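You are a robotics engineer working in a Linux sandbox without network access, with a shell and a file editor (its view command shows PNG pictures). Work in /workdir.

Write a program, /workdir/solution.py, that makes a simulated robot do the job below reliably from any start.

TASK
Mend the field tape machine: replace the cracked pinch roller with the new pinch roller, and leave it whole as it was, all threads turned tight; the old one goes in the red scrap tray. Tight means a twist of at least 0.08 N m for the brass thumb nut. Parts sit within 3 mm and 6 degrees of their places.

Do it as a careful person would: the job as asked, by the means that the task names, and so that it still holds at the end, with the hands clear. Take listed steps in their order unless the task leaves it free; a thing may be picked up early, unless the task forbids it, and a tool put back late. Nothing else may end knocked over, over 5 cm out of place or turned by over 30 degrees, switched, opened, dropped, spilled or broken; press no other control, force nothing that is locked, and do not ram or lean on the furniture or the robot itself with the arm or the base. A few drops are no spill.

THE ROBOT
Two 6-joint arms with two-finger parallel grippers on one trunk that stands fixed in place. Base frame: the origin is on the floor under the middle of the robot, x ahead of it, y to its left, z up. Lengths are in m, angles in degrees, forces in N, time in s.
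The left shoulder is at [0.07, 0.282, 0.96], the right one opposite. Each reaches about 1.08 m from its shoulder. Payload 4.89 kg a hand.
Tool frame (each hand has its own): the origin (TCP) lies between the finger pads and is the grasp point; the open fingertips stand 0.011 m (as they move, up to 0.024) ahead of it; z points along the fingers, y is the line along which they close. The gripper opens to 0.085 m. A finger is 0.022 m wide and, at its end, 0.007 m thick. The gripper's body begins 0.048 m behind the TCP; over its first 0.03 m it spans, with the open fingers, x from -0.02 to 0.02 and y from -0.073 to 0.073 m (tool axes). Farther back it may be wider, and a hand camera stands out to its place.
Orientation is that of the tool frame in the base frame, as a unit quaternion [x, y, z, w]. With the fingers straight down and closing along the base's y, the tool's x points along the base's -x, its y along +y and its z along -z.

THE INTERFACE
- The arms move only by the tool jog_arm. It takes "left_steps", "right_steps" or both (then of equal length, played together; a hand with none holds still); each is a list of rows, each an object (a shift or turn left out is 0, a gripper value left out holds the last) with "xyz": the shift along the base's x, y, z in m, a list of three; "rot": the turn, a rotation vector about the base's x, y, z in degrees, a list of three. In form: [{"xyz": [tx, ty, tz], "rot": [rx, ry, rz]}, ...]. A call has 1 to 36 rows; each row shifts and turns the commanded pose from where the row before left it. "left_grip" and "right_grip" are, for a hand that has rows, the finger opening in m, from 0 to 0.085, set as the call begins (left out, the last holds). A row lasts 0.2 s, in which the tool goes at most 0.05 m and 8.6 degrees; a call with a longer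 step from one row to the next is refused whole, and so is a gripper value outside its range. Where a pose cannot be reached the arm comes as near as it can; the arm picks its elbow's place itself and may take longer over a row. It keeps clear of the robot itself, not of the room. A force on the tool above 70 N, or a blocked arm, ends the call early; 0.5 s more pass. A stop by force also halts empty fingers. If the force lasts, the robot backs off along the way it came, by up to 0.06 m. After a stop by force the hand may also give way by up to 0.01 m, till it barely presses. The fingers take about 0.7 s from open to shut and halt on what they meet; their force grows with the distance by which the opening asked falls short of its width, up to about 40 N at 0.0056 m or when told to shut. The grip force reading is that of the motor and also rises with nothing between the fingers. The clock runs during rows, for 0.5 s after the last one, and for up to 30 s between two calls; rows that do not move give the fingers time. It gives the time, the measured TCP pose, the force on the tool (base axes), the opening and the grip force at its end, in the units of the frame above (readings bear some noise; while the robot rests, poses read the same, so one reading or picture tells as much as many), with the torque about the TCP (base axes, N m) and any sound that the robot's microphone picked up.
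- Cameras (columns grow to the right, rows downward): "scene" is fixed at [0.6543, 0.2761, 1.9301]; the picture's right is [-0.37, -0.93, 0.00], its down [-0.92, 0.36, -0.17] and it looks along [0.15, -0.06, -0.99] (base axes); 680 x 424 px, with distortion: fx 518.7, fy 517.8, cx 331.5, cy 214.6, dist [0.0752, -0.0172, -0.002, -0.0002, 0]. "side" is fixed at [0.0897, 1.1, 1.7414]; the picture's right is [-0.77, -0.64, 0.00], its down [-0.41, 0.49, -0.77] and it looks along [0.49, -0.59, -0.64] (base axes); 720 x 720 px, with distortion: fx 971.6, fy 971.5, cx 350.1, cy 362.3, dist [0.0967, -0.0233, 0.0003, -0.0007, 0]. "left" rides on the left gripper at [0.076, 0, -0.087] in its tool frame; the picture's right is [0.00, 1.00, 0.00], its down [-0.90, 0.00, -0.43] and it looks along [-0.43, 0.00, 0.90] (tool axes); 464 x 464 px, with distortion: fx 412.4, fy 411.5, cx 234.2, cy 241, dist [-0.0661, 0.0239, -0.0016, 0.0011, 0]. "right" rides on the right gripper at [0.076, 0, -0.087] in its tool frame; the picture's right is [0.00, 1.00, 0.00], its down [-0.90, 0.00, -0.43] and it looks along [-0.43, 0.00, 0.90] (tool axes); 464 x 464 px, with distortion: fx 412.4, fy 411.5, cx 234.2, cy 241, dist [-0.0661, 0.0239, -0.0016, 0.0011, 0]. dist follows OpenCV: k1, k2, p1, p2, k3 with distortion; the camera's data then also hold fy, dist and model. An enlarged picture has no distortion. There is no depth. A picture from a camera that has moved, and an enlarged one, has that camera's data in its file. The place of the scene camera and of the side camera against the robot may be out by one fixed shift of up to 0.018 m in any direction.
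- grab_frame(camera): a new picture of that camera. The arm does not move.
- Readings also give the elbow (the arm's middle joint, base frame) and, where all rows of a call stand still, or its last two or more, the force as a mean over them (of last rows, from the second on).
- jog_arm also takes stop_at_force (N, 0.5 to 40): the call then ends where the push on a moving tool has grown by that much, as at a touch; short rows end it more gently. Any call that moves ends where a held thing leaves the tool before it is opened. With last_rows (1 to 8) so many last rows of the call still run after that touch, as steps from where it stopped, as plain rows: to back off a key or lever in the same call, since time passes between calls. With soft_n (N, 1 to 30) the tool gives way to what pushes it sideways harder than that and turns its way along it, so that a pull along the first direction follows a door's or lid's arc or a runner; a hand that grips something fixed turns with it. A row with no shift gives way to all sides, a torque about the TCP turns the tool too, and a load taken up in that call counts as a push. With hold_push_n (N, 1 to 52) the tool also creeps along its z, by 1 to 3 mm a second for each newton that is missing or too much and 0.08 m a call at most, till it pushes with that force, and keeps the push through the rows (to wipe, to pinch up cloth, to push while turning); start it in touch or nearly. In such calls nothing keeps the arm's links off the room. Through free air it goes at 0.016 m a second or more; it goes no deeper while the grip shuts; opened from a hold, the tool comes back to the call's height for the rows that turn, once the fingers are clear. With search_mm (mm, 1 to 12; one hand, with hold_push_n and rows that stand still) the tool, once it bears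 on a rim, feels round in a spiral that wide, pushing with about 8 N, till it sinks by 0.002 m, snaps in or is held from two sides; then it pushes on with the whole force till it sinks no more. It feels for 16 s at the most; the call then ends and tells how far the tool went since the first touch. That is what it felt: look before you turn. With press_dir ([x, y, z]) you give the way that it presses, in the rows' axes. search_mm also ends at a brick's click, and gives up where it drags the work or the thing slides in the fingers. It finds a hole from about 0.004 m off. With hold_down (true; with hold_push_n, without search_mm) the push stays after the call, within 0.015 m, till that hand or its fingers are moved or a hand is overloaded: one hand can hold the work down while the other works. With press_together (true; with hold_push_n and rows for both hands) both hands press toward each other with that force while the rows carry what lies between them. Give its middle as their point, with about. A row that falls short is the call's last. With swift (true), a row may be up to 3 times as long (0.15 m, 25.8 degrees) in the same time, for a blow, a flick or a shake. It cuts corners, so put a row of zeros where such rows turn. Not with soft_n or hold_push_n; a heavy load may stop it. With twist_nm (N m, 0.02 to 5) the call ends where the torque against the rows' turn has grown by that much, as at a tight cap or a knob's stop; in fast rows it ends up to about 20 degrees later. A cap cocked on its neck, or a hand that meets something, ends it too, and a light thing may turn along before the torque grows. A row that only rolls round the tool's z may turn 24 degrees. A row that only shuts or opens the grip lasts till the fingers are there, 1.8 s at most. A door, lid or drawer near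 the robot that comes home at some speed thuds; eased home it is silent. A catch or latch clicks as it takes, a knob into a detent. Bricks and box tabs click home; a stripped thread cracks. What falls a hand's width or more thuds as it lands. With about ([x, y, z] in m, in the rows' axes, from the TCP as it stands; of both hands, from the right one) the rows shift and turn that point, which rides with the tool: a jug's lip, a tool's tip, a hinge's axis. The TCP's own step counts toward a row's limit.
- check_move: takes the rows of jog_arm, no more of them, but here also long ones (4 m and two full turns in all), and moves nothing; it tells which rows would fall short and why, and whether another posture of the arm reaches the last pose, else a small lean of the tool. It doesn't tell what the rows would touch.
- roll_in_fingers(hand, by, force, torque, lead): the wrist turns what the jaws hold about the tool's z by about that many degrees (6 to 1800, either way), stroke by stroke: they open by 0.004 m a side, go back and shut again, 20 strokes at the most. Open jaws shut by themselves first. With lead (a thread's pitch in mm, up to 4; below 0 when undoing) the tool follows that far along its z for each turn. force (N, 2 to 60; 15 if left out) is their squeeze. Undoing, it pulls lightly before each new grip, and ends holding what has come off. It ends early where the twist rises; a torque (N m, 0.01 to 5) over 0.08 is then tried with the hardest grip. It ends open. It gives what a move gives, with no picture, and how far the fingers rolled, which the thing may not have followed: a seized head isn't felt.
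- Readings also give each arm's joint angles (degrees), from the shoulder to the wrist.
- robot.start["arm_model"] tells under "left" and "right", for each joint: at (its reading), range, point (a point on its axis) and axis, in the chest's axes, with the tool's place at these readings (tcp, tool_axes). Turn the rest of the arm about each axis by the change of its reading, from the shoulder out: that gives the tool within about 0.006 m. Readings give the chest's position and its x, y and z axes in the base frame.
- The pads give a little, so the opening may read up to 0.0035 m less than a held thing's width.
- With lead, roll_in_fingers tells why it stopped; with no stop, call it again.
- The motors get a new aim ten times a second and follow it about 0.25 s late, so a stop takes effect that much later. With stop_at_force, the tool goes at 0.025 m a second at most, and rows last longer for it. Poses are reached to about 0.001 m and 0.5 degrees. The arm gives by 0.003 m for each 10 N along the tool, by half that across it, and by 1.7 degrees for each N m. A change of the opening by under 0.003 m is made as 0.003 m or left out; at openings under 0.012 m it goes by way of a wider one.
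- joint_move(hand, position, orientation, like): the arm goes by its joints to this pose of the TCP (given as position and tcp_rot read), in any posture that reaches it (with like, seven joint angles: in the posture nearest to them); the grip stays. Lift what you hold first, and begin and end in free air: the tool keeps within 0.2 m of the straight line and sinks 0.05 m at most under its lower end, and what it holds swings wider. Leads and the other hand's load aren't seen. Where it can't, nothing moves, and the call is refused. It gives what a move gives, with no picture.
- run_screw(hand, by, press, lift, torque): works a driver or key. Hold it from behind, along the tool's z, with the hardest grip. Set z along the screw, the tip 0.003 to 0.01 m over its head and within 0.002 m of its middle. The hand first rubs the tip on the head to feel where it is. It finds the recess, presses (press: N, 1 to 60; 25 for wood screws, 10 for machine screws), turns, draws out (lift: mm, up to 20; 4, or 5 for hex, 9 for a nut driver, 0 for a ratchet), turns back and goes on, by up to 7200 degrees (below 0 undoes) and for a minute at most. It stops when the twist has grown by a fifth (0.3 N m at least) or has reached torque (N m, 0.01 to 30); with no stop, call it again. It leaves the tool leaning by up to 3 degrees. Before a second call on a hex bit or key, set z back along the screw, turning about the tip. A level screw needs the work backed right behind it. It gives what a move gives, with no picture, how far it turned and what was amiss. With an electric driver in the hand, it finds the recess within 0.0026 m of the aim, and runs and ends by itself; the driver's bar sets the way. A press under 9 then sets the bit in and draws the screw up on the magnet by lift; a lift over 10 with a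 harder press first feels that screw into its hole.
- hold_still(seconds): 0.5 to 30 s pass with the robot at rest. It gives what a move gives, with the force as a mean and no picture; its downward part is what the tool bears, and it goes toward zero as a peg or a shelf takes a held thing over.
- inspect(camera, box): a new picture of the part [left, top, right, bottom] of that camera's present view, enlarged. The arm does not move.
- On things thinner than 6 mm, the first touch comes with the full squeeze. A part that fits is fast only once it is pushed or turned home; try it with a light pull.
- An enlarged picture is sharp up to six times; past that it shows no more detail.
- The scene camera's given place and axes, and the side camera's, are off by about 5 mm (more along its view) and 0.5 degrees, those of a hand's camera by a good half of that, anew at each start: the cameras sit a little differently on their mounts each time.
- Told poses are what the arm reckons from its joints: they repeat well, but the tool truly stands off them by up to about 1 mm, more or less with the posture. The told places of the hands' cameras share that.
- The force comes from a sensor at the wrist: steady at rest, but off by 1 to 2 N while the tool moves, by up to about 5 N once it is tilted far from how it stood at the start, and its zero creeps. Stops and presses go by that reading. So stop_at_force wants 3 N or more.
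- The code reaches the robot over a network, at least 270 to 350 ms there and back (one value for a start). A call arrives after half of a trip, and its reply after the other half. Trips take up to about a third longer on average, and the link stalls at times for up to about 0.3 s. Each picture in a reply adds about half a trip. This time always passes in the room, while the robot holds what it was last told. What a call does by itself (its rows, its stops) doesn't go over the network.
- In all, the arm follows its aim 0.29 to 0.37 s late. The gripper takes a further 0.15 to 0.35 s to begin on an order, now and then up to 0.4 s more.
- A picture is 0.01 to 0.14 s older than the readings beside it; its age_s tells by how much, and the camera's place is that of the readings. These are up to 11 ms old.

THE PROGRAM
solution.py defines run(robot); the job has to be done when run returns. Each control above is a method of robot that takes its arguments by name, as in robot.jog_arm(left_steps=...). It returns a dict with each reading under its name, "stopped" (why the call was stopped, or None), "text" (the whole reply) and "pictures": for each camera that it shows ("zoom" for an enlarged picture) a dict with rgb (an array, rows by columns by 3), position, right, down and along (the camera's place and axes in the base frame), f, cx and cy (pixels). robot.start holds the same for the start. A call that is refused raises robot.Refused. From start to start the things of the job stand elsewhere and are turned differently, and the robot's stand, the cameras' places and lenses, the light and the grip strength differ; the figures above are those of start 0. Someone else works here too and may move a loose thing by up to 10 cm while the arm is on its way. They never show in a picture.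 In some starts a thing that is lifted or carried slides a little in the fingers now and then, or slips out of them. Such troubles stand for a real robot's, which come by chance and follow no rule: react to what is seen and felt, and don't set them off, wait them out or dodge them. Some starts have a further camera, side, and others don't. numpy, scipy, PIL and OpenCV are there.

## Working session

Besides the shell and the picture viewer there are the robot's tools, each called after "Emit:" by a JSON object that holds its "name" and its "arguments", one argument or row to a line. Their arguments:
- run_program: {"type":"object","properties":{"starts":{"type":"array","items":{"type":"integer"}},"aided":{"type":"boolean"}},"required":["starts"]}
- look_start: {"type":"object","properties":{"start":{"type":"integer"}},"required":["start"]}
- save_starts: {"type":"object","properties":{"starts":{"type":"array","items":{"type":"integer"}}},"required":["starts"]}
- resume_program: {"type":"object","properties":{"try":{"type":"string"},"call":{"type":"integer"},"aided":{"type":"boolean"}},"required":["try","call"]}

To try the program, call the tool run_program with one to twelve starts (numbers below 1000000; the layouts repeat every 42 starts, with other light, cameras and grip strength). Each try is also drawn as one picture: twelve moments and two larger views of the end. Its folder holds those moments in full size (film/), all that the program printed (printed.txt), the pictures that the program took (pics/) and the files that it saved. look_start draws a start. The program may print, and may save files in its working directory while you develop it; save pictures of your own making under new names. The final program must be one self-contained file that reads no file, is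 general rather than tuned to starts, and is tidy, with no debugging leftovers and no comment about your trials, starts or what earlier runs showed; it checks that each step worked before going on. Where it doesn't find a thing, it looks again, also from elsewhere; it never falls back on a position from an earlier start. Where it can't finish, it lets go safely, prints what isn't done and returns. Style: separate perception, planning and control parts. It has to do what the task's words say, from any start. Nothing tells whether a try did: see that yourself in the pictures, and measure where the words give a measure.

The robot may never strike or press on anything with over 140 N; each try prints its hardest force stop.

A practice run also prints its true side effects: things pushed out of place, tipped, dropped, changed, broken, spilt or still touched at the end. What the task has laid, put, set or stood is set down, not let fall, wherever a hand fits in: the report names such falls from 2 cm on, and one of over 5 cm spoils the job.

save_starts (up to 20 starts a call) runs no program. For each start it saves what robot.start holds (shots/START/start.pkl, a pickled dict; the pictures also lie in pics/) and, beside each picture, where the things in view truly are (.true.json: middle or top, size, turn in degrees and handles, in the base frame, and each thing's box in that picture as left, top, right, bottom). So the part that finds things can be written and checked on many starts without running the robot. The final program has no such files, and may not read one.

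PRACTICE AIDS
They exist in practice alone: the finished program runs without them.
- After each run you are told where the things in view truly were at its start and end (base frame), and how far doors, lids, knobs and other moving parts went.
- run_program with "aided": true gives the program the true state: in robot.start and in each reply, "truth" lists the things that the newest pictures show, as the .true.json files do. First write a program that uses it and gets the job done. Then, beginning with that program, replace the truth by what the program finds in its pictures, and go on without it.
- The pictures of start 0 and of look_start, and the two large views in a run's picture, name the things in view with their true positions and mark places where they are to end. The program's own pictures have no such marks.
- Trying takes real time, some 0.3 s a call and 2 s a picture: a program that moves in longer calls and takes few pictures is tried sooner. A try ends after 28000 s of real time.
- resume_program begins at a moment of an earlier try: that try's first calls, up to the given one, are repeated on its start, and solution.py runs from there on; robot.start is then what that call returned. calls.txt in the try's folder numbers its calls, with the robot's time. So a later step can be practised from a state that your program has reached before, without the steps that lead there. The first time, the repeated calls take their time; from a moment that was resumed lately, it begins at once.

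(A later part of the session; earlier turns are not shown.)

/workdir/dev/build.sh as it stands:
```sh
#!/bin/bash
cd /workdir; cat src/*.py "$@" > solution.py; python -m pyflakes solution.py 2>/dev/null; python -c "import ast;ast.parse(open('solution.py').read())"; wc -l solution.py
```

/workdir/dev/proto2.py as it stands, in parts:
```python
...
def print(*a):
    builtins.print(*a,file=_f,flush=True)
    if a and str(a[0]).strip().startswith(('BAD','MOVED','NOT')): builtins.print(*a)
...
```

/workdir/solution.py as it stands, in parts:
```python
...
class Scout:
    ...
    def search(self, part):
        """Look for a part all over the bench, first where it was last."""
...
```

```bash
cd /workdir && printf '\n\n' >> src/d_recognise.py && dev/build.sh && python - <<'E'
import ast,re,collections
s=open('solution.py').read(); t=ast.parse(s)
words=collections.Counter(re.findall(r'[A-Za-z_]\w*',s))
names=set()
for n in ast.walk(t):
    if isinstance(n,(ast.FunctionDef,ast.ClassDef)): names.add(n.name)
    if isinstance(n,ast.Name) and isinstance(n.ctx,ast.Store): names.add(n.id)
    if isinstance(n,ast.Attribute) and isinstance(n.ctx,ast.Store): names.add(n.attr)
    if isinstance(n,ast.arg): names.add(n.arg)
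print([n for n in names if words[n]<2])
print([l for l in s.splitlines() if re.search(r'open\(|truth|debug|pickle|start \d|TODO',l)])
print(repr(s[-80:]))
E
cp solution.py dev/solution_025.py; sed -n 735,790p solution.py
```

```text
1602 solution.py
['__matmul__', 'DECK']
[]
'rouble}. Not done: {\', \'.join(name for name, _ in to_do)}.")\n    job.withdraw()\n'
class Solids:
    """Upright prisms with rounded rectangles for footprints: (pose, half x, half y, rounding, top)."""

    def __init__(self, prisms):
        self.middles = np.array([prism[0].p[:2] for prism in prisms])
        yaws = np.radians([prism[0].yaw for prism in prisms])
        self.cos, self.sin = np.cos(yaws), np.sin(yaws)
        self.half_x, self.half_y, self.rounding, self.tops = np.array([prism[1:] for prism in prisms]).T

    def beside(self, points):
        """The level distance from each point to each prism, below zero inside it."""
        x, y = points[..., :1] - self.middles[:, 0], points[..., 1:2] - self.middles[:, 1]
        dx, dy = np.abs(x * self.cos + y * self.sin) - self.half_x, np.abs(y * self.cos - x * self.sin) - self.half_y
        return np.hypot(np.maximum(dx, 0), np.maximum(dy, 0)) + np.minimum(np.maximum(dx, dy), 0) - self.rounding

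    def height(self, points, margin=0.0):
        return np.where(self.beside(points) < margin, self.tops, 0.0).max(axis=-1)

    def gaps(self, points):
        """The distance from the nearest of the points to each prism."""
        return np.maximum(self.beside(points), points[:, 2:] - self.tops).min(axis=0)


class Bench:
    """What is known of where things are."""

    # Middle, half sizes, rounding and top of the machine's parts and of the desk, in the machine's frame.
    FIXED = ([((0.409, 0), 0.5, 1.5, 0, DESK), ((0.0635, 0), 0.093, 0.15, 0, 0), ((0.064, 0), 0.03, 0.158, 0, -0.015),
              ((-0.035, 0), 0.007, 0.045, 0, -0.025), ((0, 0), 0.020, 0.072, 0, PLATE_TOP),
              ((-0.0026, -0.051), 0.004, 0.016, 0, 0.007), ((0.008, 0.037), 0.0065, 0.026, 0, 0.019),
              ((0.0139, -0.0356), 0, 0, 0.0025, 0.025)]
             + [(xy, 0, 0, 0.0646, REEL_TOP) for xy in REELS] + [(xy, 0, 0, 0.007, 0.016) for xy in REELS]
             + [(xy, 0, 0, 0.0095, 0.014) for xy in POSTS])
    # The hands keep above the other people's things behind the work and to its left.
    KEEP_OUT = [((0.475, 0), 0.3, 1.5, 0, -0.02), ((0.2, 0.68), 0.27, 0.5, 0, 0.195)]

    def __init__(self):
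        self.machine = None
        self.spindle = None
        self.cover = Cover()
        self.nut, self.collar, self.old, self.new = self.rings = make_rings()
        self.spare, self.scrap = self.trays = make_trays()
        self.snags = []  # stances that the fingers could not get down to

    def place_machine(self, pose):
        self.machine = self.cover.pose = pose
        self.place_spindle(pose.at(SPINDLE)[:2])

    def place_spindle(self, xy):
        self.spindle = np.append(xy, self.machine.p[2])
        for ring in (self.nut, self.collar, self.old):
            ring.pose = self.seated(ring)

    def solids(self, without=None, spindle=True, keep_out=True):
        rows = self.FIXED + self.KEEP_OUT * keep_out + [(SPINDLE[:2], 0, 0, 0.003, SPINDLE_TOP)] * spindle
        prisms = [(self.machine @ Pose((*xy, 0)), *size, self.machine.p[2] + top) for xy, *size, top in rows]
```

```bash
cd /workdir && sed -i '/^DECK = rigid(DECK_EDGES)$/d' src/b_shapes.py && dev/build.sh && grep -n "DECK\b" solution.py; cp solution.py dev/solution_025.py; python -c "
import importlib.util as u
s=u.spec_from_file_location('s','solution.py');m=u.module_from_spec(s);s.loader.exec_module(m);print('ok')"; rm -rf __pycache__
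```

```text
1601 solution.py
ok
```

Emit:
{"name": "run_program", "arguments": {
  "starts": [108,109,110,111,112,113,114,115,116,117,118,119]
}}

```text
start 108: the program ran to its end; ended at 812 s after 220 calls; force stops 0; side effects: none; picture: runs/025_start108/film.png
truly, at the start (base frame, m): new pinch roller middle [0.879, -0.072, 0.768], turned -26.0 degrees; head cover middle [0.761, 0.155, 0.853], turned -90.0 degrees; red scrap tray top [0.815, -0.26, 0.759], turned -90.0 degrees; field tape machine middle [0.819, 0.155, 0.811], turned -90.0 degrees
truly, at the end (base frame, m): new pinch roller middle [0.758, 0.119, 0.844], turned -26.0 degrees; roller collar middle [0.758, 0.118, 0.855], turned -90.0 degrees; brass thumb nut middle [0.758, 0.119, 0.864], turned -180.0 degrees; head cover middle [0.761, 0.155, 0.853], turned -90.0 degrees; cracked pinch roller middle [0.811, -0.258, 0.766], turned -90.0 degrees; red scrap tray top [0.815, -0.26, 0.759], turned -90.0 degrees; tape machine leaflet middle [0.815, 0.55, 0.888], turned -88.0 degrees; plectrum middle [0.754, -0.529, 0.76], turned -142.0 degrees; pick dish middle [0.77, -0.53, 0.765], turned 0.0 degrees; field tape machine middle [0.819, 0.155, 0.811], turned -90.0 degrees
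truly, parts that move: tape eraser erase button slides from 0 (shut) to 4 (open) mm: -0 at the start, -0 to -0 on the way, -0 at the end; battery tester test button slides from 0 (shut) to 4 (open) mm: -0 at the start, -0 to -0 on the way, -0 at the end; mixer synth fader slides from 0 (shut) to 75 (open) mm: -0 at the start, -0 to -0 on the way, -0 at the end; mixer drums fader slides from 0 (shut) to 75 (open) mm: -0 at the start, -0 to -0 on the way, -0 at the end; mixer tape fader slides from 0 (shut) to 75 (open) mm: -0 at the start, -0 to -0 on the way, -0 at the end; lead tester test button slides from 0 (shut) to 4 (open) mm: -0 at the start, -0 to -0 on the way, -0 at the end
The new pinch roller is fitted, the machine is whole and the cracked roller is in the scrap tray.

start 109: the program ran to its end; ended at 861 s after 228 calls; force stops 0; side effects: none; picture: runs/025_start109/film.png
truly, at the start (base frame, m): new pinch roller middle [0.79, 0.199, 0.762], turned -6.0 degrees; head cover middle [0.861, 0.205, 0.853], turned -90.0 degrees; red scrap tray top [0.915, -0.21, 0.759], turned -90.0 degrees; field tape machine middle [0.919, 0.205, 0.811], turned -90.0 degrees
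truly, at the end (base frame, m): new pinch roller middle [0.858, 0.169, 0.844], turned -5.0 degrees; roller collar middle [0.858, 0.169, 0.855], turned -90.0 degrees; brass thumb nut middle [0.858, 0.169, 0.864], turned -173.0 degrees; head cover middle [0.861, 0.205, 0.853], turned -90.0 degrees; cracked pinch roller middle [0.913, -0.208, 0.766], turned -91.0 degrees; red scrap tray top [0.915, -0.21, 0.759], turned -90.0 degrees
truly, parts that move: tape eraser erase button slides from 0 (shut) to 4 (open) mm: -0 at the start, -0 to -0 on the way, -0 at the end; battery tester test button slides from 0 (shut) to 4 (open) mm: -0 at the start, -0 to -0 on the way, -0 at the end; mixer synth fader slides from 0 (shut) to 75 (open) mm: -0 at the start, -0 to -0 on the way, -0 at the end; mixer drums fader slides from 0 (shut) to 75 (open) mm: -0 at the start, -0 to -0 on the way, -0 at the end; mixer tape fader slides from 0 (shut) to 75 (open) mm: -0 at the start, -0 to -0 on the way, -0 at the end; lead tester test button slides from 0 (shut) to 4 (open) mm: -0 at the start, -0 to -0 on the way, -0 at the end
The new pinch roller is fitted, the machine is whole and the cracked roller is in the scrap tray.

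start 110: the program ran to its end; ended at 875 s after 222 calls; force stops 0; side effects: none; picture: runs/025_start110/film.png
truly, at the start (base frame, m): new pinch roller middle [0.873, -0.019, 0.768], turned 79.0 degrees; head cover middle [0.811, 0.305, 0.853], turned -90.0 degrees; red scrap tray top [0.865, -0.11, 0.759], turned -90.0 degrees; tape machine leaflet middle [0.86, 0.702, 0.888], turned -88.0 degrees
truly, at the end (base frame, m): new pinch roller middle [0.808, 0.27, 0.844], turned 153.0 degrees; roller collar middle [0.808, 0.269, 0.855], turned -90.0 degrees; brass thumb nut middle [0.808, 0.269, 0.864], turned -141.0 degrees; head cover middle [0.811, 0.305, 0.853], turned -90.0 degrees; cracked pinch roller middle [0.864, -0.108, 0.766], turned -90.0 degrees; red scrap tray top [0.865, -0.11, 0.759], turned -90.0 degrees; field tape machine middle [0.869, 0.305, 0.811], turned -90.0 degrees
truly, parts that move: tape eraser erase button slides from 0 (shut) to 4 (open) mm: -0 at the start, -0 to -0 on the way, -0 at the end; battery tester test button slides from 0 (shut) to 4 (open) mm: -0 at the start, -0 to -0 on the way, -0 at the end; mixer synth fader slides from 0 (shut) to 75 (open) mm: -0 at the start, -0 to -0 on the way, -0 at the end; mixer drums fader slides from 0 (shut) to 75 (open) mm: -0 at the start, -0 to -0 on the way, -0 at the end; mixer tape fader slides from 0 (shut) to 75 (open) mm: -0 at the start, -0 to -0 on the way, -0 at the end; lead tester test button slides from 0 (shut) to 4 (open) mm: -0 at the start, -0 to -0 on the way, -0 at the end
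The new pinch roller is fitted, the machine is whole and the cracked roller is in the scrap tray.

start 111: the program ran to its end; ended at 843 s after 220 calls; force stops 0; side effects: none; picture: runs/025_start111/film.png
truly, at the start (base frame, m): new pinch roller middle [0.829, -0.156, 0.768], turned 111.0 degrees; head cover middle [0.711, 0.155, 0.853], turned -90.0 degrees; red scrap tray top [0.765, -0.26, 0.759], turned -90.0 degrees; field tape machine middle [0.769, 0.155, 0.811], turned -90.0 degrees; tape machine leaflet middle [0.764, 0.565, 0.888], turned -90.0 degrees; tape eraser erase button middle [0.928, 0.37, 0.83], slid to -0.0 (shut 0.0, open 0.004); red scrap tray middle [0.765, -0.26, 0.767], turned -90.0 degrees; spare roller tray middle [0.75, -0.1, 0.761], turned -88.0 degrees
truly, at the end (base frame, m): new pinch roller middle [0.708, 0.119, 0.844], turned 126.0 degrees; roller collar middle [0.707, 0.119, 0.855], turned -90.0 degrees; brass thumb nut middle [0.708, 0.119, 0.864], turned -171.0 degrees; head cover middle [0.711, 0.155, 0.853], turned -90.0 degrees; cracked pinch roller middle [0.766, -0.257, 0.766], turned -91.0 degrees; red scrap tray top [0.765, -0.26, 0.759], turned -90.0 degrees; tape machine leaflet middle [0.764, 0.565, 0.888], turned -90.0 degrees; plectrum middle [0.704, -0.529, 0.76], turned -142.0 degrees; field tape machine middle [0.769, 0.155, 0.811], turned -90.0 degrees; pick dish middle [0.72, -0.53, 0.765], turned 0.0 degrees; plectrum middle [0.735, -0.525, 0.76], turned -142.0 degrees
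truly, parts that move: tape eraser erase button slides from 0 (shut) to 4 (open) mm: -0 at the start, -0 to -0 on the way, -0 at the end; battery tester test button slides from 0 (shut) to 4 (open) mm: -0 at the start, -0 to -0 on the way, -0 at the end; mixer mic fader slides from 0 (shut) to 75 (open) mm: -0 at the start, -0 to -0 on the way, -0 at the end; mixer tape fader slides from 0 (shut) to 75 (open) mm: -0 at the start, -0 to -0 on the way, -0 at the end; mixer synth fader slides from 0 (shut) to 75 (open) mm: -0 at the start, -0 to -0 on the way, -0 at the end; mixer drums fader slides from 0 (shut) to 75 (open) mm: -0 at the start, -0 to -0 on the way, -0 at the end; lead tester test button slides from 0 (shut) to 4 (open) mm: -0 at the start, -0 to -0 on the way, -0 at the end
The new pinch roller is fitted, the machine is whole and the cracked roller is in the scrap tray.

start 112: the program ran to its end; ended at 881 s after 238 calls; force stops 0; side effects: none; picture: runs/025_start112/film.png
truly, at the start (base frame, m): new pinch roller middle [0.787, -0.02, 0.768], turned 101.0 degrees; head cover middle [0.811, 0.205, 0.853], turned -90.0 degrees; red scrap tray top [0.865, -0.21, 0.759], turned -90.0 degrees; red scrap tray middle [0.865, -0.21, 0.767], turned -90.0 degrees; spare roller tray middle [0.843, -0.073, 0.761], turned -92.0 degrees; plectrum middle [0.804, -0.479, 0.76], turned -142.0 degrees; pick dish middle [0.82, -0.48, 0.765], turned 0.0 degrees; plectrum middle [0.835, -0.475, 0.76], turned -142.0 degrees
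truly, at the end (base frame, m): new pinch roller middle [0.807, 0.169, 0.844], turned -170.0 degrees; roller collar middle [0.808, 0.169, 0.855], turned -90.0 degrees; brass thumb nut middle [0.808, 0.169, 0.864], turned -177.0 degrees; head cover middle [0.811, 0.205, 0.853], turned -90.0 degrees; cracked pinch roller middle [0.863, -0.207, 0.766], turned -67.0 degrees; red scrap tray top [0.865, -0.21, 0.759], turned -90.0 degrees
truly, parts that move: tape eraser erase button slides from 0 (shut) to 4 (open) mm: -0 at the start, -0 to -0 on the way, -0 at the end; battery tester test button slides from 0 (shut) to 4 (open) mm: -0 at the start, -0 to -0 on the way, -0 at the end; mixer synth fader slides from 0 (shut) to 75 (open) mm: -0 at the start, -0 to -0 on the way, -0 at the end; mixer drums fader slides from 0 (shut) to 75 (open) mm: -0 at the start, -0 to -0 on the way, -0 at the end; mixer tape fader slides from 0 (shut) to 75 (open) mm: -0 at the start, -0 to -0 on the way, -0 at the end; lead tester test button slides from 0 (shut) to 4 (open) mm: -0 at the start, -0 to -0 on the way, -0 at the end
The cracked pinch roller is not where it should be; looking for it.
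The new pinch roller is fitted, the machine is whole and the cracked roller is in the scrap tray.

start 113: the program ran to its end; ended at 872 s after 238 calls; force stops 0; side effects: none; picture: runs/025_start113/film.png
truly, at the start (base frame, m): new pinch roller middle [0.933, -0.073, 0.768], turned 88.0 degrees; head cover middle [0.811, 0.155, 0.853], turned -90.0 degrees; red scrap tray top [0.865, -0.26, 0.759], turned -90.0 degrees; red scrap tray middle [0.865, -0.26, 0.767], turned -90.0 degrees; spare roller tray middle [0.868, -0.11, 0.761], turned -91.0 degrees; plectrum middle [0.804, -0.529, 0.76], turned -142.0 degrees; pick dish middle [0.82, -0.53, 0.765], turned 0.0 degrees; plectrum middle [0.835, -0.525, 0.76], turned -142.0 degrees
truly, at the end (base frame, m): new pinch roller middle [0.808, 0.119, 0.844], turned 87.0 degrees; roller collar middle [0.808, 0.119, 0.855], turned -90.0 degrees; brass thumb nut middle [0.808, 0.119, 0.864], turned -170.0 degrees; head cover middle [0.811, 0.155, 0.853], turned -90.0 degrees; cracked pinch roller middle [0.864, -0.261, 0.766], turned -90.0 degrees; red scrap tray top [0.865, -0.26, 0.759], turned -90.0 degrees
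truly, parts that move: tape eraser erase button slides from 0 (shut) to 4 (open) mm: -0 at the start, -0 to -0 on the way, -0 at the end; battery tester test button slides from 0 (shut) to 4 (open) mm: -0 at the start, -0 to -0 on the way, -0 at the end; mixer synth fader slides from 0 (shut) to 75 (open) mm: -0 at the start, -0 to -0 on the way, -0 at the end; mixer drums fader slides from 0 (shut) to 75 (open) mm: -0 at the start, -0 to -0 on the way, -0 at the end; mixer tape fader slides from 0 (shut) to 75 (open) mm: -0 at the start, -0 to -0 on the way, -0 at the end
The new pinch roller is fitted, the machine is whole and the cracked roller is in the scrap tray.

start 114: the program ran to its end; ended at 881 s after 237 calls; force stops 0; side effects: none; picture: runs/025_start114/film.png
truly, at the start (base frame, m): new pinch roller middle [0.936, -0.016, 0.768], turned -50.0 degrees; head cover middle [0.811, 0.205, 0.853], turned -90.0 degrees; red scrap tray top [0.865, -0.21, 0.759], turned -90.0 degrees
truly, at the end (base frame, m): new pinch roller middle [0.808, 0.169, 0.844], turned -67.0 degrees; roller collar middle [0.809, 0.169, 0.855], turned -90.0 degrees; brass thumb nut middle [0.808, 0.169, 0.864], turned 172.0 degrees; head cover middle [0.811, 0.205, 0.853], turned -90.0 degrees; cracked pinch roller middle [0.863, -0.206, 0.766], turned -91.0 degrees; red scrap tray top [0.865, -0.21, 0.759], turned -90.0 degrees
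truly, parts that move: tape eraser erase button slides from 0 (shut) to 4 (open) mm: -0 at the start, -0 to -0 on the way, -0 at the end; battery tester test button slides from 0 (shut) to 4 (open) mm: -0 at the start, -0 to -0 on the way, -0 at the end; mixer synth fader slides from 0 (shut) to 75 (open) mm: -0 at the start, -0 to -0 on the way, -0 at the end; mixer drums fader slides from 0 (shut) to 75 (open) mm: -0 at the start, -0 to -0 on the way, -0 at the end; mixer tape fader slides from 0 (shut) to 75 (open) mm: -0 at the start, -0 to -0 on the way, -0 at the end; lead tester test button slides from 0 (shut) to 4 (open) mm: -0 at the start, -0 to -0 on the way, -0 at the end
The new pinch roller is fitted, the machine is whole and the cracked roller is in the scrap tray.

start 115: the program ran to its end; ended at 849 s after 222 calls; force stops 0; side effects: none; picture: runs/025_start115/film.png
truly, at the start (base frame, m): new pinch roller middle [0.807, -0.075, 0.768], turned -46.0 degrees; head cover middle [0.761, 0.155, 0.853], turned -90.0 degrees; red scrap tray top [0.815, -0.26, 0.759], turned -90.0 degrees; red scrap tray middle [0.815, -0.26, 0.767], turned -90.0 degrees; spare roller tray middle [0.796, -0.109, 0.761], turned -87.0 degrees; field tape machine middle [0.819, 0.155, 0.811], turned -90.0 degrees
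truly, at the end (base frame, m): new pinch roller middle [0.758, 0.119, 0.844], turned -46.0 degrees; roller collar middle [0.758, 0.119, 0.855], turned -90.0 degrees; brass thumb nut middle [0.758, 0.119, 0.864], turned 179.0 degrees; head cover middle [0.761, 0.155, 0.853], turned -90.0 degrees; cracked pinch roller middle [0.813, -0.257, 0.766], turned -90.0 degrees; red scrap tray top [0.815, -0.26, 0.759], turned -90.0 degrees; tape machine leaflet middle [0.797, 0.544, 0.888], turned -91.0 degrees; plectrum middle [0.754, -0.529, 0.76], turned -142.0 degrees; field tape machine middle [0.819, 0.155, 0.811], turned -90.0 degrees; pick dish middle [0.77, -0.53, 0.765], turned 0.0 degrees
truly, parts that move: tape eraser erase button slides from 0 (shut) to 4 (open) mm: -0 at the start, -0 to -0 on the way, -0 at the end; battery tester test button slides from 0 (shut) to 4 (open) mm: -0 at the start, -0 to -0 on the way, -0 at the end; mixer synth fader slides from 0 (shut) to 75 (open) mm: -0 at the start, -0 to -0 on the way, -0 at the end; mixer drums fader slides from 0 (shut) to 75 (open) mm: -0 at the start, -0 to -0 on the way, -0 at the end; mixer tape fader slides from 0 (shut) to 75 (open) mm: -0 at the start, -0 to -0 on the way, -0 at the end; lead tester test button slides from 0 (shut) to 4 (open) mm: -0 at the start, -0 to -0 on the way, -0 at the end
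The new pinch roller is fitted, the machine is whole and the cracked roller is in the scrap tray.

start 116: the program ran to its end; ended at 876 s after 235 calls; force stops 0; side effects: none; picture: runs/025_start116/film.png
truly, at the start (base frame, m): new pinch roller middle [0.887, -0.053, 0.768], turned 132.0 degrees; head cover middle [0.761, 0.255, 0.853], turned -90.0 degrees; red scrap tray top [0.815, -0.16, 0.759], turned -90.0 degrees; field tape machine middle [0.819, 0.255, 0.811], turned -90.0 degrees; tape machine leaflet middle [0.805, 0.649, 0.888], turned -88.0 degrees; tape eraser erase button middle [0.978, 0.47, 0.83], slid to -0.0 (shut 0.0, open 0.004); cassette middle [0.97, 0.29, 0.761], turned -94.0 degrees
truly, at the end (base frame, m): new pinch roller middle [0.758, 0.218, 0.844], turned 132.0 degrees; roller collar middle [0.758, 0.218, 0.855], turned -90.0 degrees; brass thumb nut middle [0.758, 0.219, 0.864], turned -141.0 degrees; head cover middle [0.761, 0.255, 0.853], turned -90.0 degrees; cracked pinch roller middle [0.813, -0.157, 0.766], turned -105.0 degrees; red scrap tray top [0.815, -0.16, 0.759], turned -90.0 degrees; field tape machine middle [0.819, 0.255, 0.811], turned -90.0 degrees; plectrum middle [0.754, -0.429, 0.76], turned -142.0 degrees; pick dish middle [0.77, -0.43, 0.765], turned 0.0 degrees; plectrum middle [0.785, -0.425, 0.76], turned -142.0 degrees
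truly, parts that move: tape eraser erase button slides from 0 (shut) to 4 (open) mm: -0 at the start, -0 to -0 on the way, -0 at the end; battery tester test button slides from 0 (shut) to 4 (open) mm: -0 at the start, -0 to -0 on the way, -0 at the end; mixer synth fader slides from 0 (shut) to 75 (open) mm: -0 at the start, -0 to -0 on the way, -0 at the end; mixer drums fader slides from 0 (shut) to 75 (open) mm: -0 at the start, -0 to -0 on the way, -0 at the end; mixer tape fader slides from 0 (shut) to 75 (open) mm: -0 at the start, -0 to -0 on the way, -0 at the end; lead tester test button slides from 0 (shut) to 4 (open) mm: -0 at the start, -0 to -0 on the way, -0 at the end
The cracked pinch roller is not where it should be; looking for it.
The new pinch roller is fitted, the machine is whole and the cracked roller is in the scrap tray.

start 117: the program ran to its end; ended at 895 s after 238 calls; force stops 0; side effects: none; picture: runs/025_start117/film.png
truly, at the start (base frame, m): new pinch roller middle [0.916, -0.048, 0.768], turned 43.0 degrees; head cover middle [0.811, 0.205, 0.853], turned -90.0 degrees; red scrap tray top [0.865, -0.21, 0.759], turned -90.0 degrees; red scrap tray middle [0.865, -0.21, 0.767], turned -90.0 degrees; spare roller tray middle [0.848, -0.054, 0.761], turned -86.0 degrees; field tape machine middle [0.869, 0.205, 0.811], turned -90.0 degrees
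truly, at the end (base frame, m): new pinch roller middle [0.807, 0.169, 0.844], turned 59.0 degrees; roller collar middle [0.807, 0.17, 0.855], turned -92.0 degrees; brass thumb nut middle [0.807, 0.17, 0.864], turned -177.0 degrees; head cover middle [0.81, 0.206, 0.853], turned -90.0 degrees; cracked pinch roller middle [0.863, -0.209, 0.766], turned -107.0 degrees; red scrap tray top [0.865, -0.21, 0.759], turned -90.0 degrees
truly, parts that move: tape eraser erase button slides from 0 (shut) to 4 (open) mm: -0 at the start, -0 to -0 on the way, -0 at the end; battery tester test button slides from 0 (shut) to 4 (open) mm: -0 at the start, -0 to -0 on the way, -0 at the end; mixer synth fader slides from 0 (shut) to 75 (open) mm: -0 at the start, -0 to -0 on the way, -0 at the end; mixer drums fader slides from 0 (shut) to 75 (open) mm: -0 at the start, -0 to -0 on the way, -0 at the end; mixer tape fader slides from 0 (shut) to 75 (open) mm: -0 at the start, -0 to -0 on the way, -0 at the end; lead tester test button slides from 0 (shut) to 4 (open) mm: -0 at the start, -0 to -0 on the way, -0 at the end
The head cover is not where it should be; looking for it.
The new pinch roller is fitted, the machine is whole and the cracked roller is in the scrap tray.

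start 118: the program ran to its end; ended at 877 s after 234 calls; force stops 0; side effects: none; picture: runs/025_start118/film.png
truly, at the start (base frame, m): new pinch roller middle [0.971, -0.021, 0.768], turned 68.0 degrees; head cover middle [0.861, 0.255, 0.853], turned -90.0 degrees; red scrap tray top [0.915, -0.16, 0.759], turned -90.0 degrees; field tape machine middle [0.919, 0.255, 0.811], turned -90.0 degrees
truly, at the end (base frame, m): new pinch roller middle [0.858, 0.219, 0.844], turned 70.0 degrees; roller collar middle [0.858, 0.219, 0.855], turned -90.0 degrees; brass thumb nut middle [0.858, 0.219, 0.864], turned -143.0 degrees; head cover middle [0.861, 0.255, 0.853], turned -90.0 degrees; cracked pinch roller middle [0.911, -0.158, 0.766], turned -90.0 degrees; red scrap tray top [0.915, -0.16, 0.759], turned -90.0 degrees
truly, parts that move: tape eraser erase button slides from 0 (shut) to 4 (open) mm: -0 at the start, -0 to -0 on the way, -0 at the end; battery tester test button slides from 0 (shut) to 4 (open) mm: -0 at the start, -0 to -0 on the way, -0 at the end; mixer synth fader slides from 0 (shut) to 75 (open) mm: -0 at the start, -0 to -0 on the way, -0 at the end; mixer drums fader slides from 0 (shut) to 75 (open) mm: -0 at the start, -0 to -0 on the way, -0 at the end; mixer tape fader slides from 0 (shut) to 75 (open) mm: -0 at the start, -0 to -0 on the way, -0 at the end; lead tester test button slides from 0 (shut) to 4 (open) mm: -0 at the start, -0 to -0 on the way, -0 at the end
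The new pinch roller is fitted, the machine is whole and the cracked roller is in the scrap tray.

start 119: the program ran to its end; ended at 874 s after 237 calls; force stops 0; side effects: none; picture: runs/025_start119/film.png
truly, at the start (base frame, m): new pinch roller middle [0.982, 0.019, 0.768], turned -17.0 degrees; head cover middle [0.861, 0.255, 0.853], turned -90.0 degrees; red scrap tray top [0.915, -0.16, 0.759], turned -90.0 degrees; tape machine leaflet middle [0.914, 0.643, 0.888], turned -89.0 degrees; field tape machine middle [0.919, 0.255, 0.811], turned -90.0 degrees
truly, at the end (base frame, m): new pinch roller middle [0.858, 0.219, 0.844], turned -17.0 degrees; roller collar middle [0.858, 0.219, 0.855], turned -92.0 degrees; brass thumb nut middle [0.858, 0.219, 0.864], turned -142.0 degrees; head cover middle [0.861, 0.255, 0.853], turned -90.0 degrees; cracked pinch roller middle [0.914, -0.157, 0.766], turned -90.0 degrees; red scrap tray top [0.915, -0.16, 0.759], turned -90.0 degrees
truly, parts that move: tape eraser erase button slides from 0 (shut) to 4 (open) mm: -0 at the start, -0 to -0 on the way, -0 at the end; battery tester test button slides from 0 (shut) to 4 (open) mm: -0 at the start, -0 to -0 on the way, -0 at the end; mixer synth fader slides from 0 (shut) to 75 (open) mm: -0 at the start, -0 to -0 on the way, -0 at the end; mixer drums fader slides from 0 (shut) to 75 (open) mm: -0 at the start, -0 to -0 on the way, -0 at the end; mixer tape fader slides from 0 (shut) to 75 (open) mm: -0 at the start, -0 to -0 on the way, -0 at the end; lead tester test button slides from 0 (shut) to 4 (open) mm: -0 at the start, -0 to -0 on the way, -0 at the end
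The new pinch roller is fitted, the machine is whole and the cracked roller is in the scrap tray.
```

```bash
cd /workdir && cmp solution.py dev/solution_025.py && echo same && ls runs/025_start117 && for s in 112 116 117; do echo == $s; cat runs/025_start$s/printed.txt; done; sed -n 1,12p runs/025_start117/calls.txt | cut -c1-220
```

```text
same
calls.txt
film
film.png
pics
printed.txt
solution.py
== 112
The cracked pinch roller is not where it should be; looking for it.
The new pinch roller is fitted, the machine is whole and the cracked roller is in the scrap tray.
== 116
The cracked pinch roller is not where it should be; looking for it.
The new pinch roller is fitted, the machine is whole and the cracked roller is in the scrap tray.
== 117
The head cover is not where it should be; looking for it.
The new pinch roller is fitted, the machine is whole and the cracked roller is in the scrap tray.
1 0.2 s grab_frame
2 6.9 s jog_arm
3 10.1 s jog_arm
4 10.4 s grab_frame
5 15.0 s jog_arm
6 15.3 s grab_frame
7 20.9 s jog_arm
8 21.2 s grab_frame
9 25.1 s jog_arm
10 27.3 s jog_arm
11 30.9 s jog_arm
12 36.6 s jog_arm
```

View /workdir/runs/025_start117/film.png

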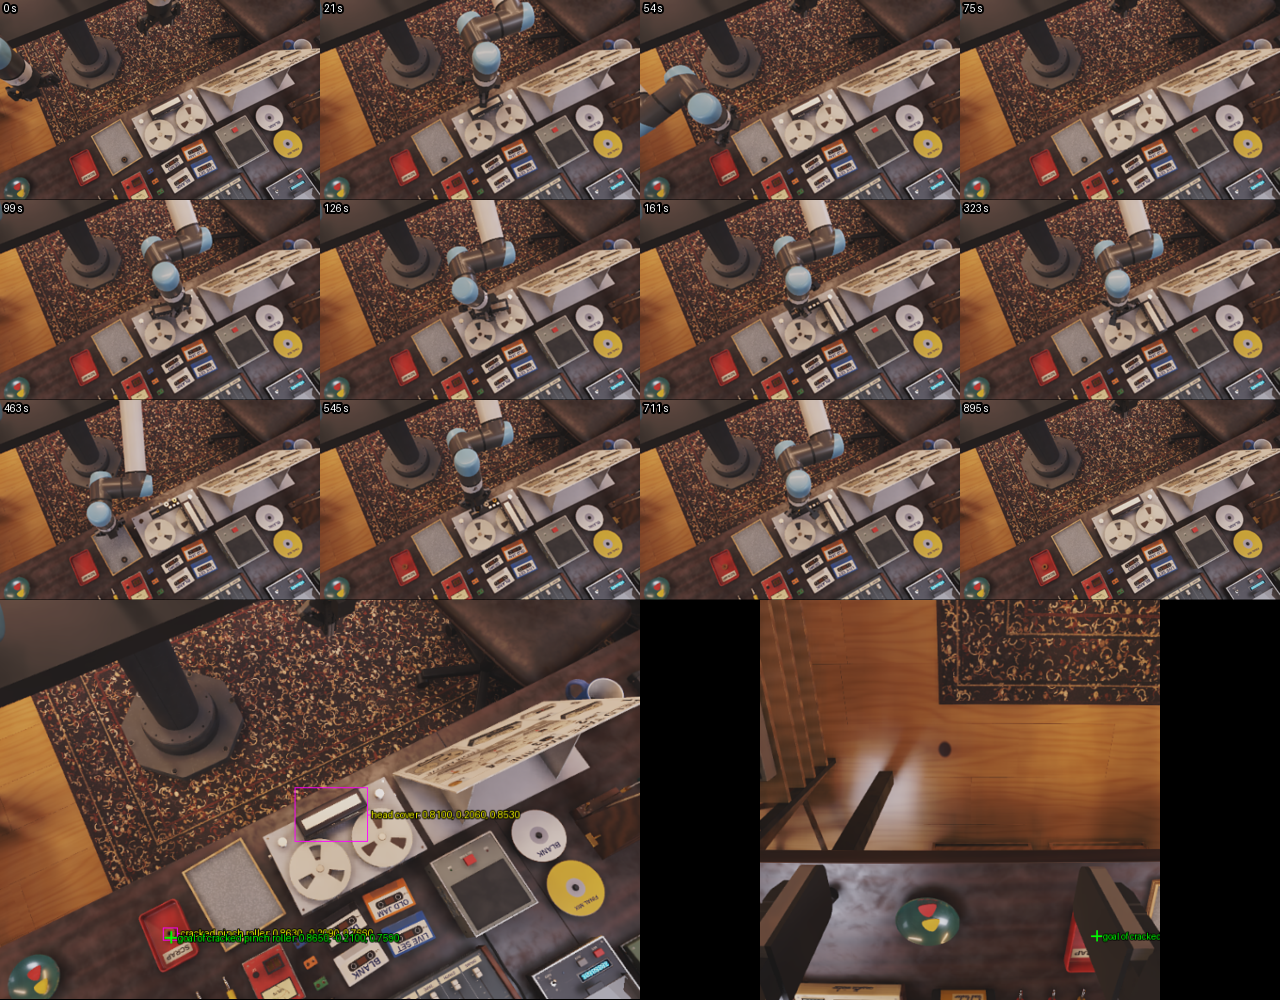

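```bash
cd /workdir && for s in 112 116 117; do echo == $s; ls runs/025_start$s/pics/*.png | xargs -n1 basename | tr '\n' ' '; echo; grep -v "jog_arm$" runs/025_start$s/calls.txt | awk '{printf "%s:%s:%s ", $1,$2,substr($4,1,4)}'; echo; done; cat runs/025_start117/pics/$(ls runs/025_start117/pics | grep json | sed -n 8p)
```

```text
== 112
000_left.png 000_right.png 000_scene.png 000_side.png 001_scene.png 005_left.png 008_left.png 011_left.png 019_right.png 022_right.png 025_right.png 028_right.png 031_right.png 032_zoom.png 038_left.png 043_left.png 047_left.png 050_left.png 052_left.png 059_left.png 061_zoom.png 064_zoom.png 067_zoom.png 076_zoom.png 085_zoom.png 093_zoom.png 095_zoom.png 097_zoom.png 103_zoom.png 106_zoom.png 111_zoom.png 114_zoom.png 119_zoom.png 122_zoom.png 128_zoom.png 130_zoom.png 135_zoom.png 140_zoom.png 144_right.png 146_right.png 147_zoom.png 151_zoom.png 156_zoom.png 158_zoom.png 164_zoom.png 167_right.png 170_zoom.png 176_zoom.png 178_zoom.png 187_zoom.png 190_zoom.png 195_zoom.png 197_zoom.png 204_zoom.png 206_zoom.png 211_zoom.png 213_zoom.png 219_zoom.png 222_zoom.png 229_zoom.png 231_zoom.png 238_zoom.png 240_zoom.png 246_zoom.png 249_left.png 256_left.png 258_left.png 260_left.png 265_left.png 
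1:0.2:grab 4:10.9:grab 6:15.7:grab 8:21.6:grab 14:42.5:grab 16:49.7:grab 18:55.0:grab 20:60.2:grab 22:66.6:grab 23:70.8:insp 27:82.6:grab 31:91.3:grab 34:97.5:grab 36:102.4:grab 38:105.2:grab 43:115.7:grab 45:120.5:insp 47:127.4:insp 50:133.7:insp 53:203.1:roll 57:212.8:insp 60:289.1:roll 64:298.7:insp 67:357.6:roll 70:360.9:insp 72:367.3:insp 74:370.3:insp 79:380.5:insp 82:385.7:insp 87:396.7:insp 89:399.9:insp 94:410.0:insp 97:415.1:insp 102:426.8:insp 104:432.2:insp 109:441.8:insp 113:454.6:insp 117:462.4:grab 119:468.8:grab 120:472.5:insp 123:478.4:insp 128:488.9:insp 130:493.1:insp 135:502.9:insp 138:508.3:grab 141:521.5:insp 146:532.1:insp 148:537.5:insp 156:557.8:insp 159:562.5:insp 164:572.6:insp 166:576.0:insp 172:589.2:insp 174:592.7:insp 179:603.1:insp 181:606.9:insp 187:618.2:insp 189:620.9:insp 192:695.7:roll 195:699.6:insp 197:706.5:insp 200:779.1:roll 203:783.0:insp 205:790.0:insp 208:810.9:roll 211:815.5:insp 214:820.4:grab 220:834.0:grab 222:839.0:grab 224:841.8:grab 229:853.1:grab 
== 116
000_left.png 000_right.png 000_scene.png 000_side.png 001_scene.png 005_left.png 008_left.png 011_left.png 019_right.png 022_right.png 025_right.png 028_right.png 031_right.png 032_zoom.png 038_left.png 043_left.png 047_left.png 050_left.png 056_left.png 059_zoom.png 062_zoom.png 066_zoom.png 074_zoom.png 083_zoom.png 091_zoom.png 093_zoom.png 099_zoom.png 101_zoom.png 106_zoom.png 108_zoom.png 114_zoom.png 117_zoom.png 123_zoom.png 125_zoom.png 130_zoom.png 135_zoom.png 140_zoom.png 146_right.png 148_right.png 149_zoom.png 152_zoom.png 158_zoom.png 160_zoom.png 165_zoom.png 169_right.png 172_zoom.png 177_zoom.png 180_zoom.png 186_zoom.png 189_zoom.png 195_zoom.png 197_zoom.png 203_zoom.png 205_zoom.png 211_zoom.png 213_zoom.png 219_zoom.png 221_zoom.png 228_zoom.png 230_zoom.png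 237_zoom.png 239_zoom.png 245_zoom.png 248_left.png 255_left.png 257_left.png 262_left.png 
1:0.2:grab 4:9.8:grab 6:14.5:grab 8:20.3:grab 14:41.0:grab 16:48.2:grab 18:53.5:grab 20:58.8:grab 22:65.0:grab 23:69.2:insp 27:80.8:grab 31:89.6:grab 34:95.8:grab 36:101.0:grab 41:111.9:grab 43:116.7:insp 45:123.6:insp 48:130.2:insp 51:213.0:roll 55:223.1:insp 58:297.6:roll 62:307.4:insp 65:351.6:roll 68:354.9:insp 70:361.7:insp 75:371.9:insp 77:375.3:insp 82:386.8:insp 84:390.0:insp 89:400.2:insp 92:405.4:insp 97:417.3:insp 99:422.5:insp 104:432.4:insp 108:445.1:insp 113:455.9:insp 118:466.1:grab 120:472.1:grab 121:476.6:insp 124:482.5:insp 129:493.4:insp 131:497.6:insp 136:507.3:insp 139:513.0:grab 142:526.5:insp 147:536.8:insp 149:542.8:insp 155:556.5:insp 158:561.6:insp 163:572.0:insp 165:575.5:insp 171:588.9:insp 173:592.4:insp 178:602.9:insp 180:606.7:insp 186:618.0:insp 188:620.8:insp 191:692.9:roll 194:696.9:insp 196:703.9:insp 199:776.3:roll 202:780.3:insp 204:787.2:insp 207:808.2:roll 210:812.1:insp 213:817.0:grab 219:831.0:grab 221:836.1:grab 226:847.6:grab 
== 117
000_left.png 000_right.png 000_scene.png 000_side.png 001_scene.png 005_left.png 008_left.png 011_left.png 019_right.png 022_right.png 025_right.png 028_right.png 031_right.png 032_zoom.png 038_left.png 043_left.png 047_left.png 054_left.png 055_left.png 060_left.png 068_left.png 070_left.png 076_left.png 079_zoom.png 082_zoom.png 085_zoom.png 094_zoom.png 103_zoom.png 110_zoom.png 112_zoom.png 117_zoom.png 121_zoom.png 126_zoom.png 128_zoom.png 134_zoom.png 137_zoom.png 142_zoom.png 145_zoom.png 150_zoom.png 154_zoom.png 160_zoom.png 162_zoom.png 167_zoom.png 171_right.png 174_zoom.png 179_zoom.png 182_zoom.png 191_zoom.png 195_zoom.png 200_zoom.png 202_zoom.png 208_zoom.png 211_zoom.png 216_zoom.png 218_zoom.png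 224_zoom.png 226_zoom.png 234_zoom.png 236_zoom.png 243_zoom.png 245_zoom.png 251_zoom.png 254_left.png 261_left.png 263_left.png 268_left.png 
1:0.2:grab 4:10.4:grab 6:15.3:grab 8:21.2:grab 14:41.4:grab 16:48.8:grab 18:54.1:grab 20:59.4:grab 22:65.7:grab 23:69.8:insp 27:81.5:grab 31:90.3:grab 34:96.3:grab 39:107.6:grab 40:113.7:grab 43:120.1:grab 49:134.5:grab 51:139.4:grab 56:149.5:grab 58:154.3:insp 60:161.2:insp 63:167.5:insp 66:237.5:roll 70:247.2:insp 73:322.9:roll 77:332.6:insp 80:391.4:roll 83:394.7:insp 85:401.1:insp 90:411.3:insp 93:416.5:insp 98:427.6:insp 100:430.8:insp 105:440.9:insp 108:446.2:insp 113:458.3:insp 115:463.5:insp 120:473.1:insp 124:485.8:insp 129:496.6:insp 131:501.2:insp 136:510.4:insp 139:515.7:grab 142:529.1:insp 147:539.8:insp 149:545.4:insp 158:571.7:insp 161:576.9:insp 166:587.2:insp 168:590.5:insp 174:603.9:insp 176:607.3:insp 181:617.6:insp 183:621.4:insp 189:632.6:insp 191:635.3:insp 194:710.8:roll 197:714.6:insp 199:721.5:insp 202:795.1:roll 205:799.1:insp 207:806.1:insp 210:827.0:roll 213:831.7:insp 216:836.8:grab 222:850.8:grab 224:856.0:grab 229:867.1:grab 
{"position": [0.7446, 0.1392, 1.0717], "right": [-0.8616, 0.5075, 0.0006], "down": [0.4581, 0.7774, 0.4309], "along": [0.2183, 0.3716, -0.9024], "f": 412.4, "cx": 234.2, "cy": 241.0, "fy": 411.5, "dist": [-0.0661, 0.0239, -0.0016, 0.0011, 0], "model": "radial", "age_s": 0.123}
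```

```bash
cd /workdir && python - <<'E'
from PIL import Image, ImageDraw
rows={112:['135_zoom','140_zoom','144_right','147_zoom','151_zoom'],116:['135_zoom','140_zoom','146_right','149_zoom','152_zoom'],117:['043_left','047_left','054_left','060_left','076_left']}
W=300
sheet=Image.new('RGB',(5*W,3*W))
for r,(s,ns) in enumerate(rows.items()):
    for c,n in enumerate(ns):
        im=Image.open(f'runs/025_start{s}/pics/{n}.png').convert('RGB').resize((W,W))
        ImageDraw.Draw(im).text((4,4),f'{s} {n}',fill=(0,255,0))
        sheet.paste(im,(c*W,r*W))
sheet.save('dev/sheet025.png')
E
```

```text
(no output)
```

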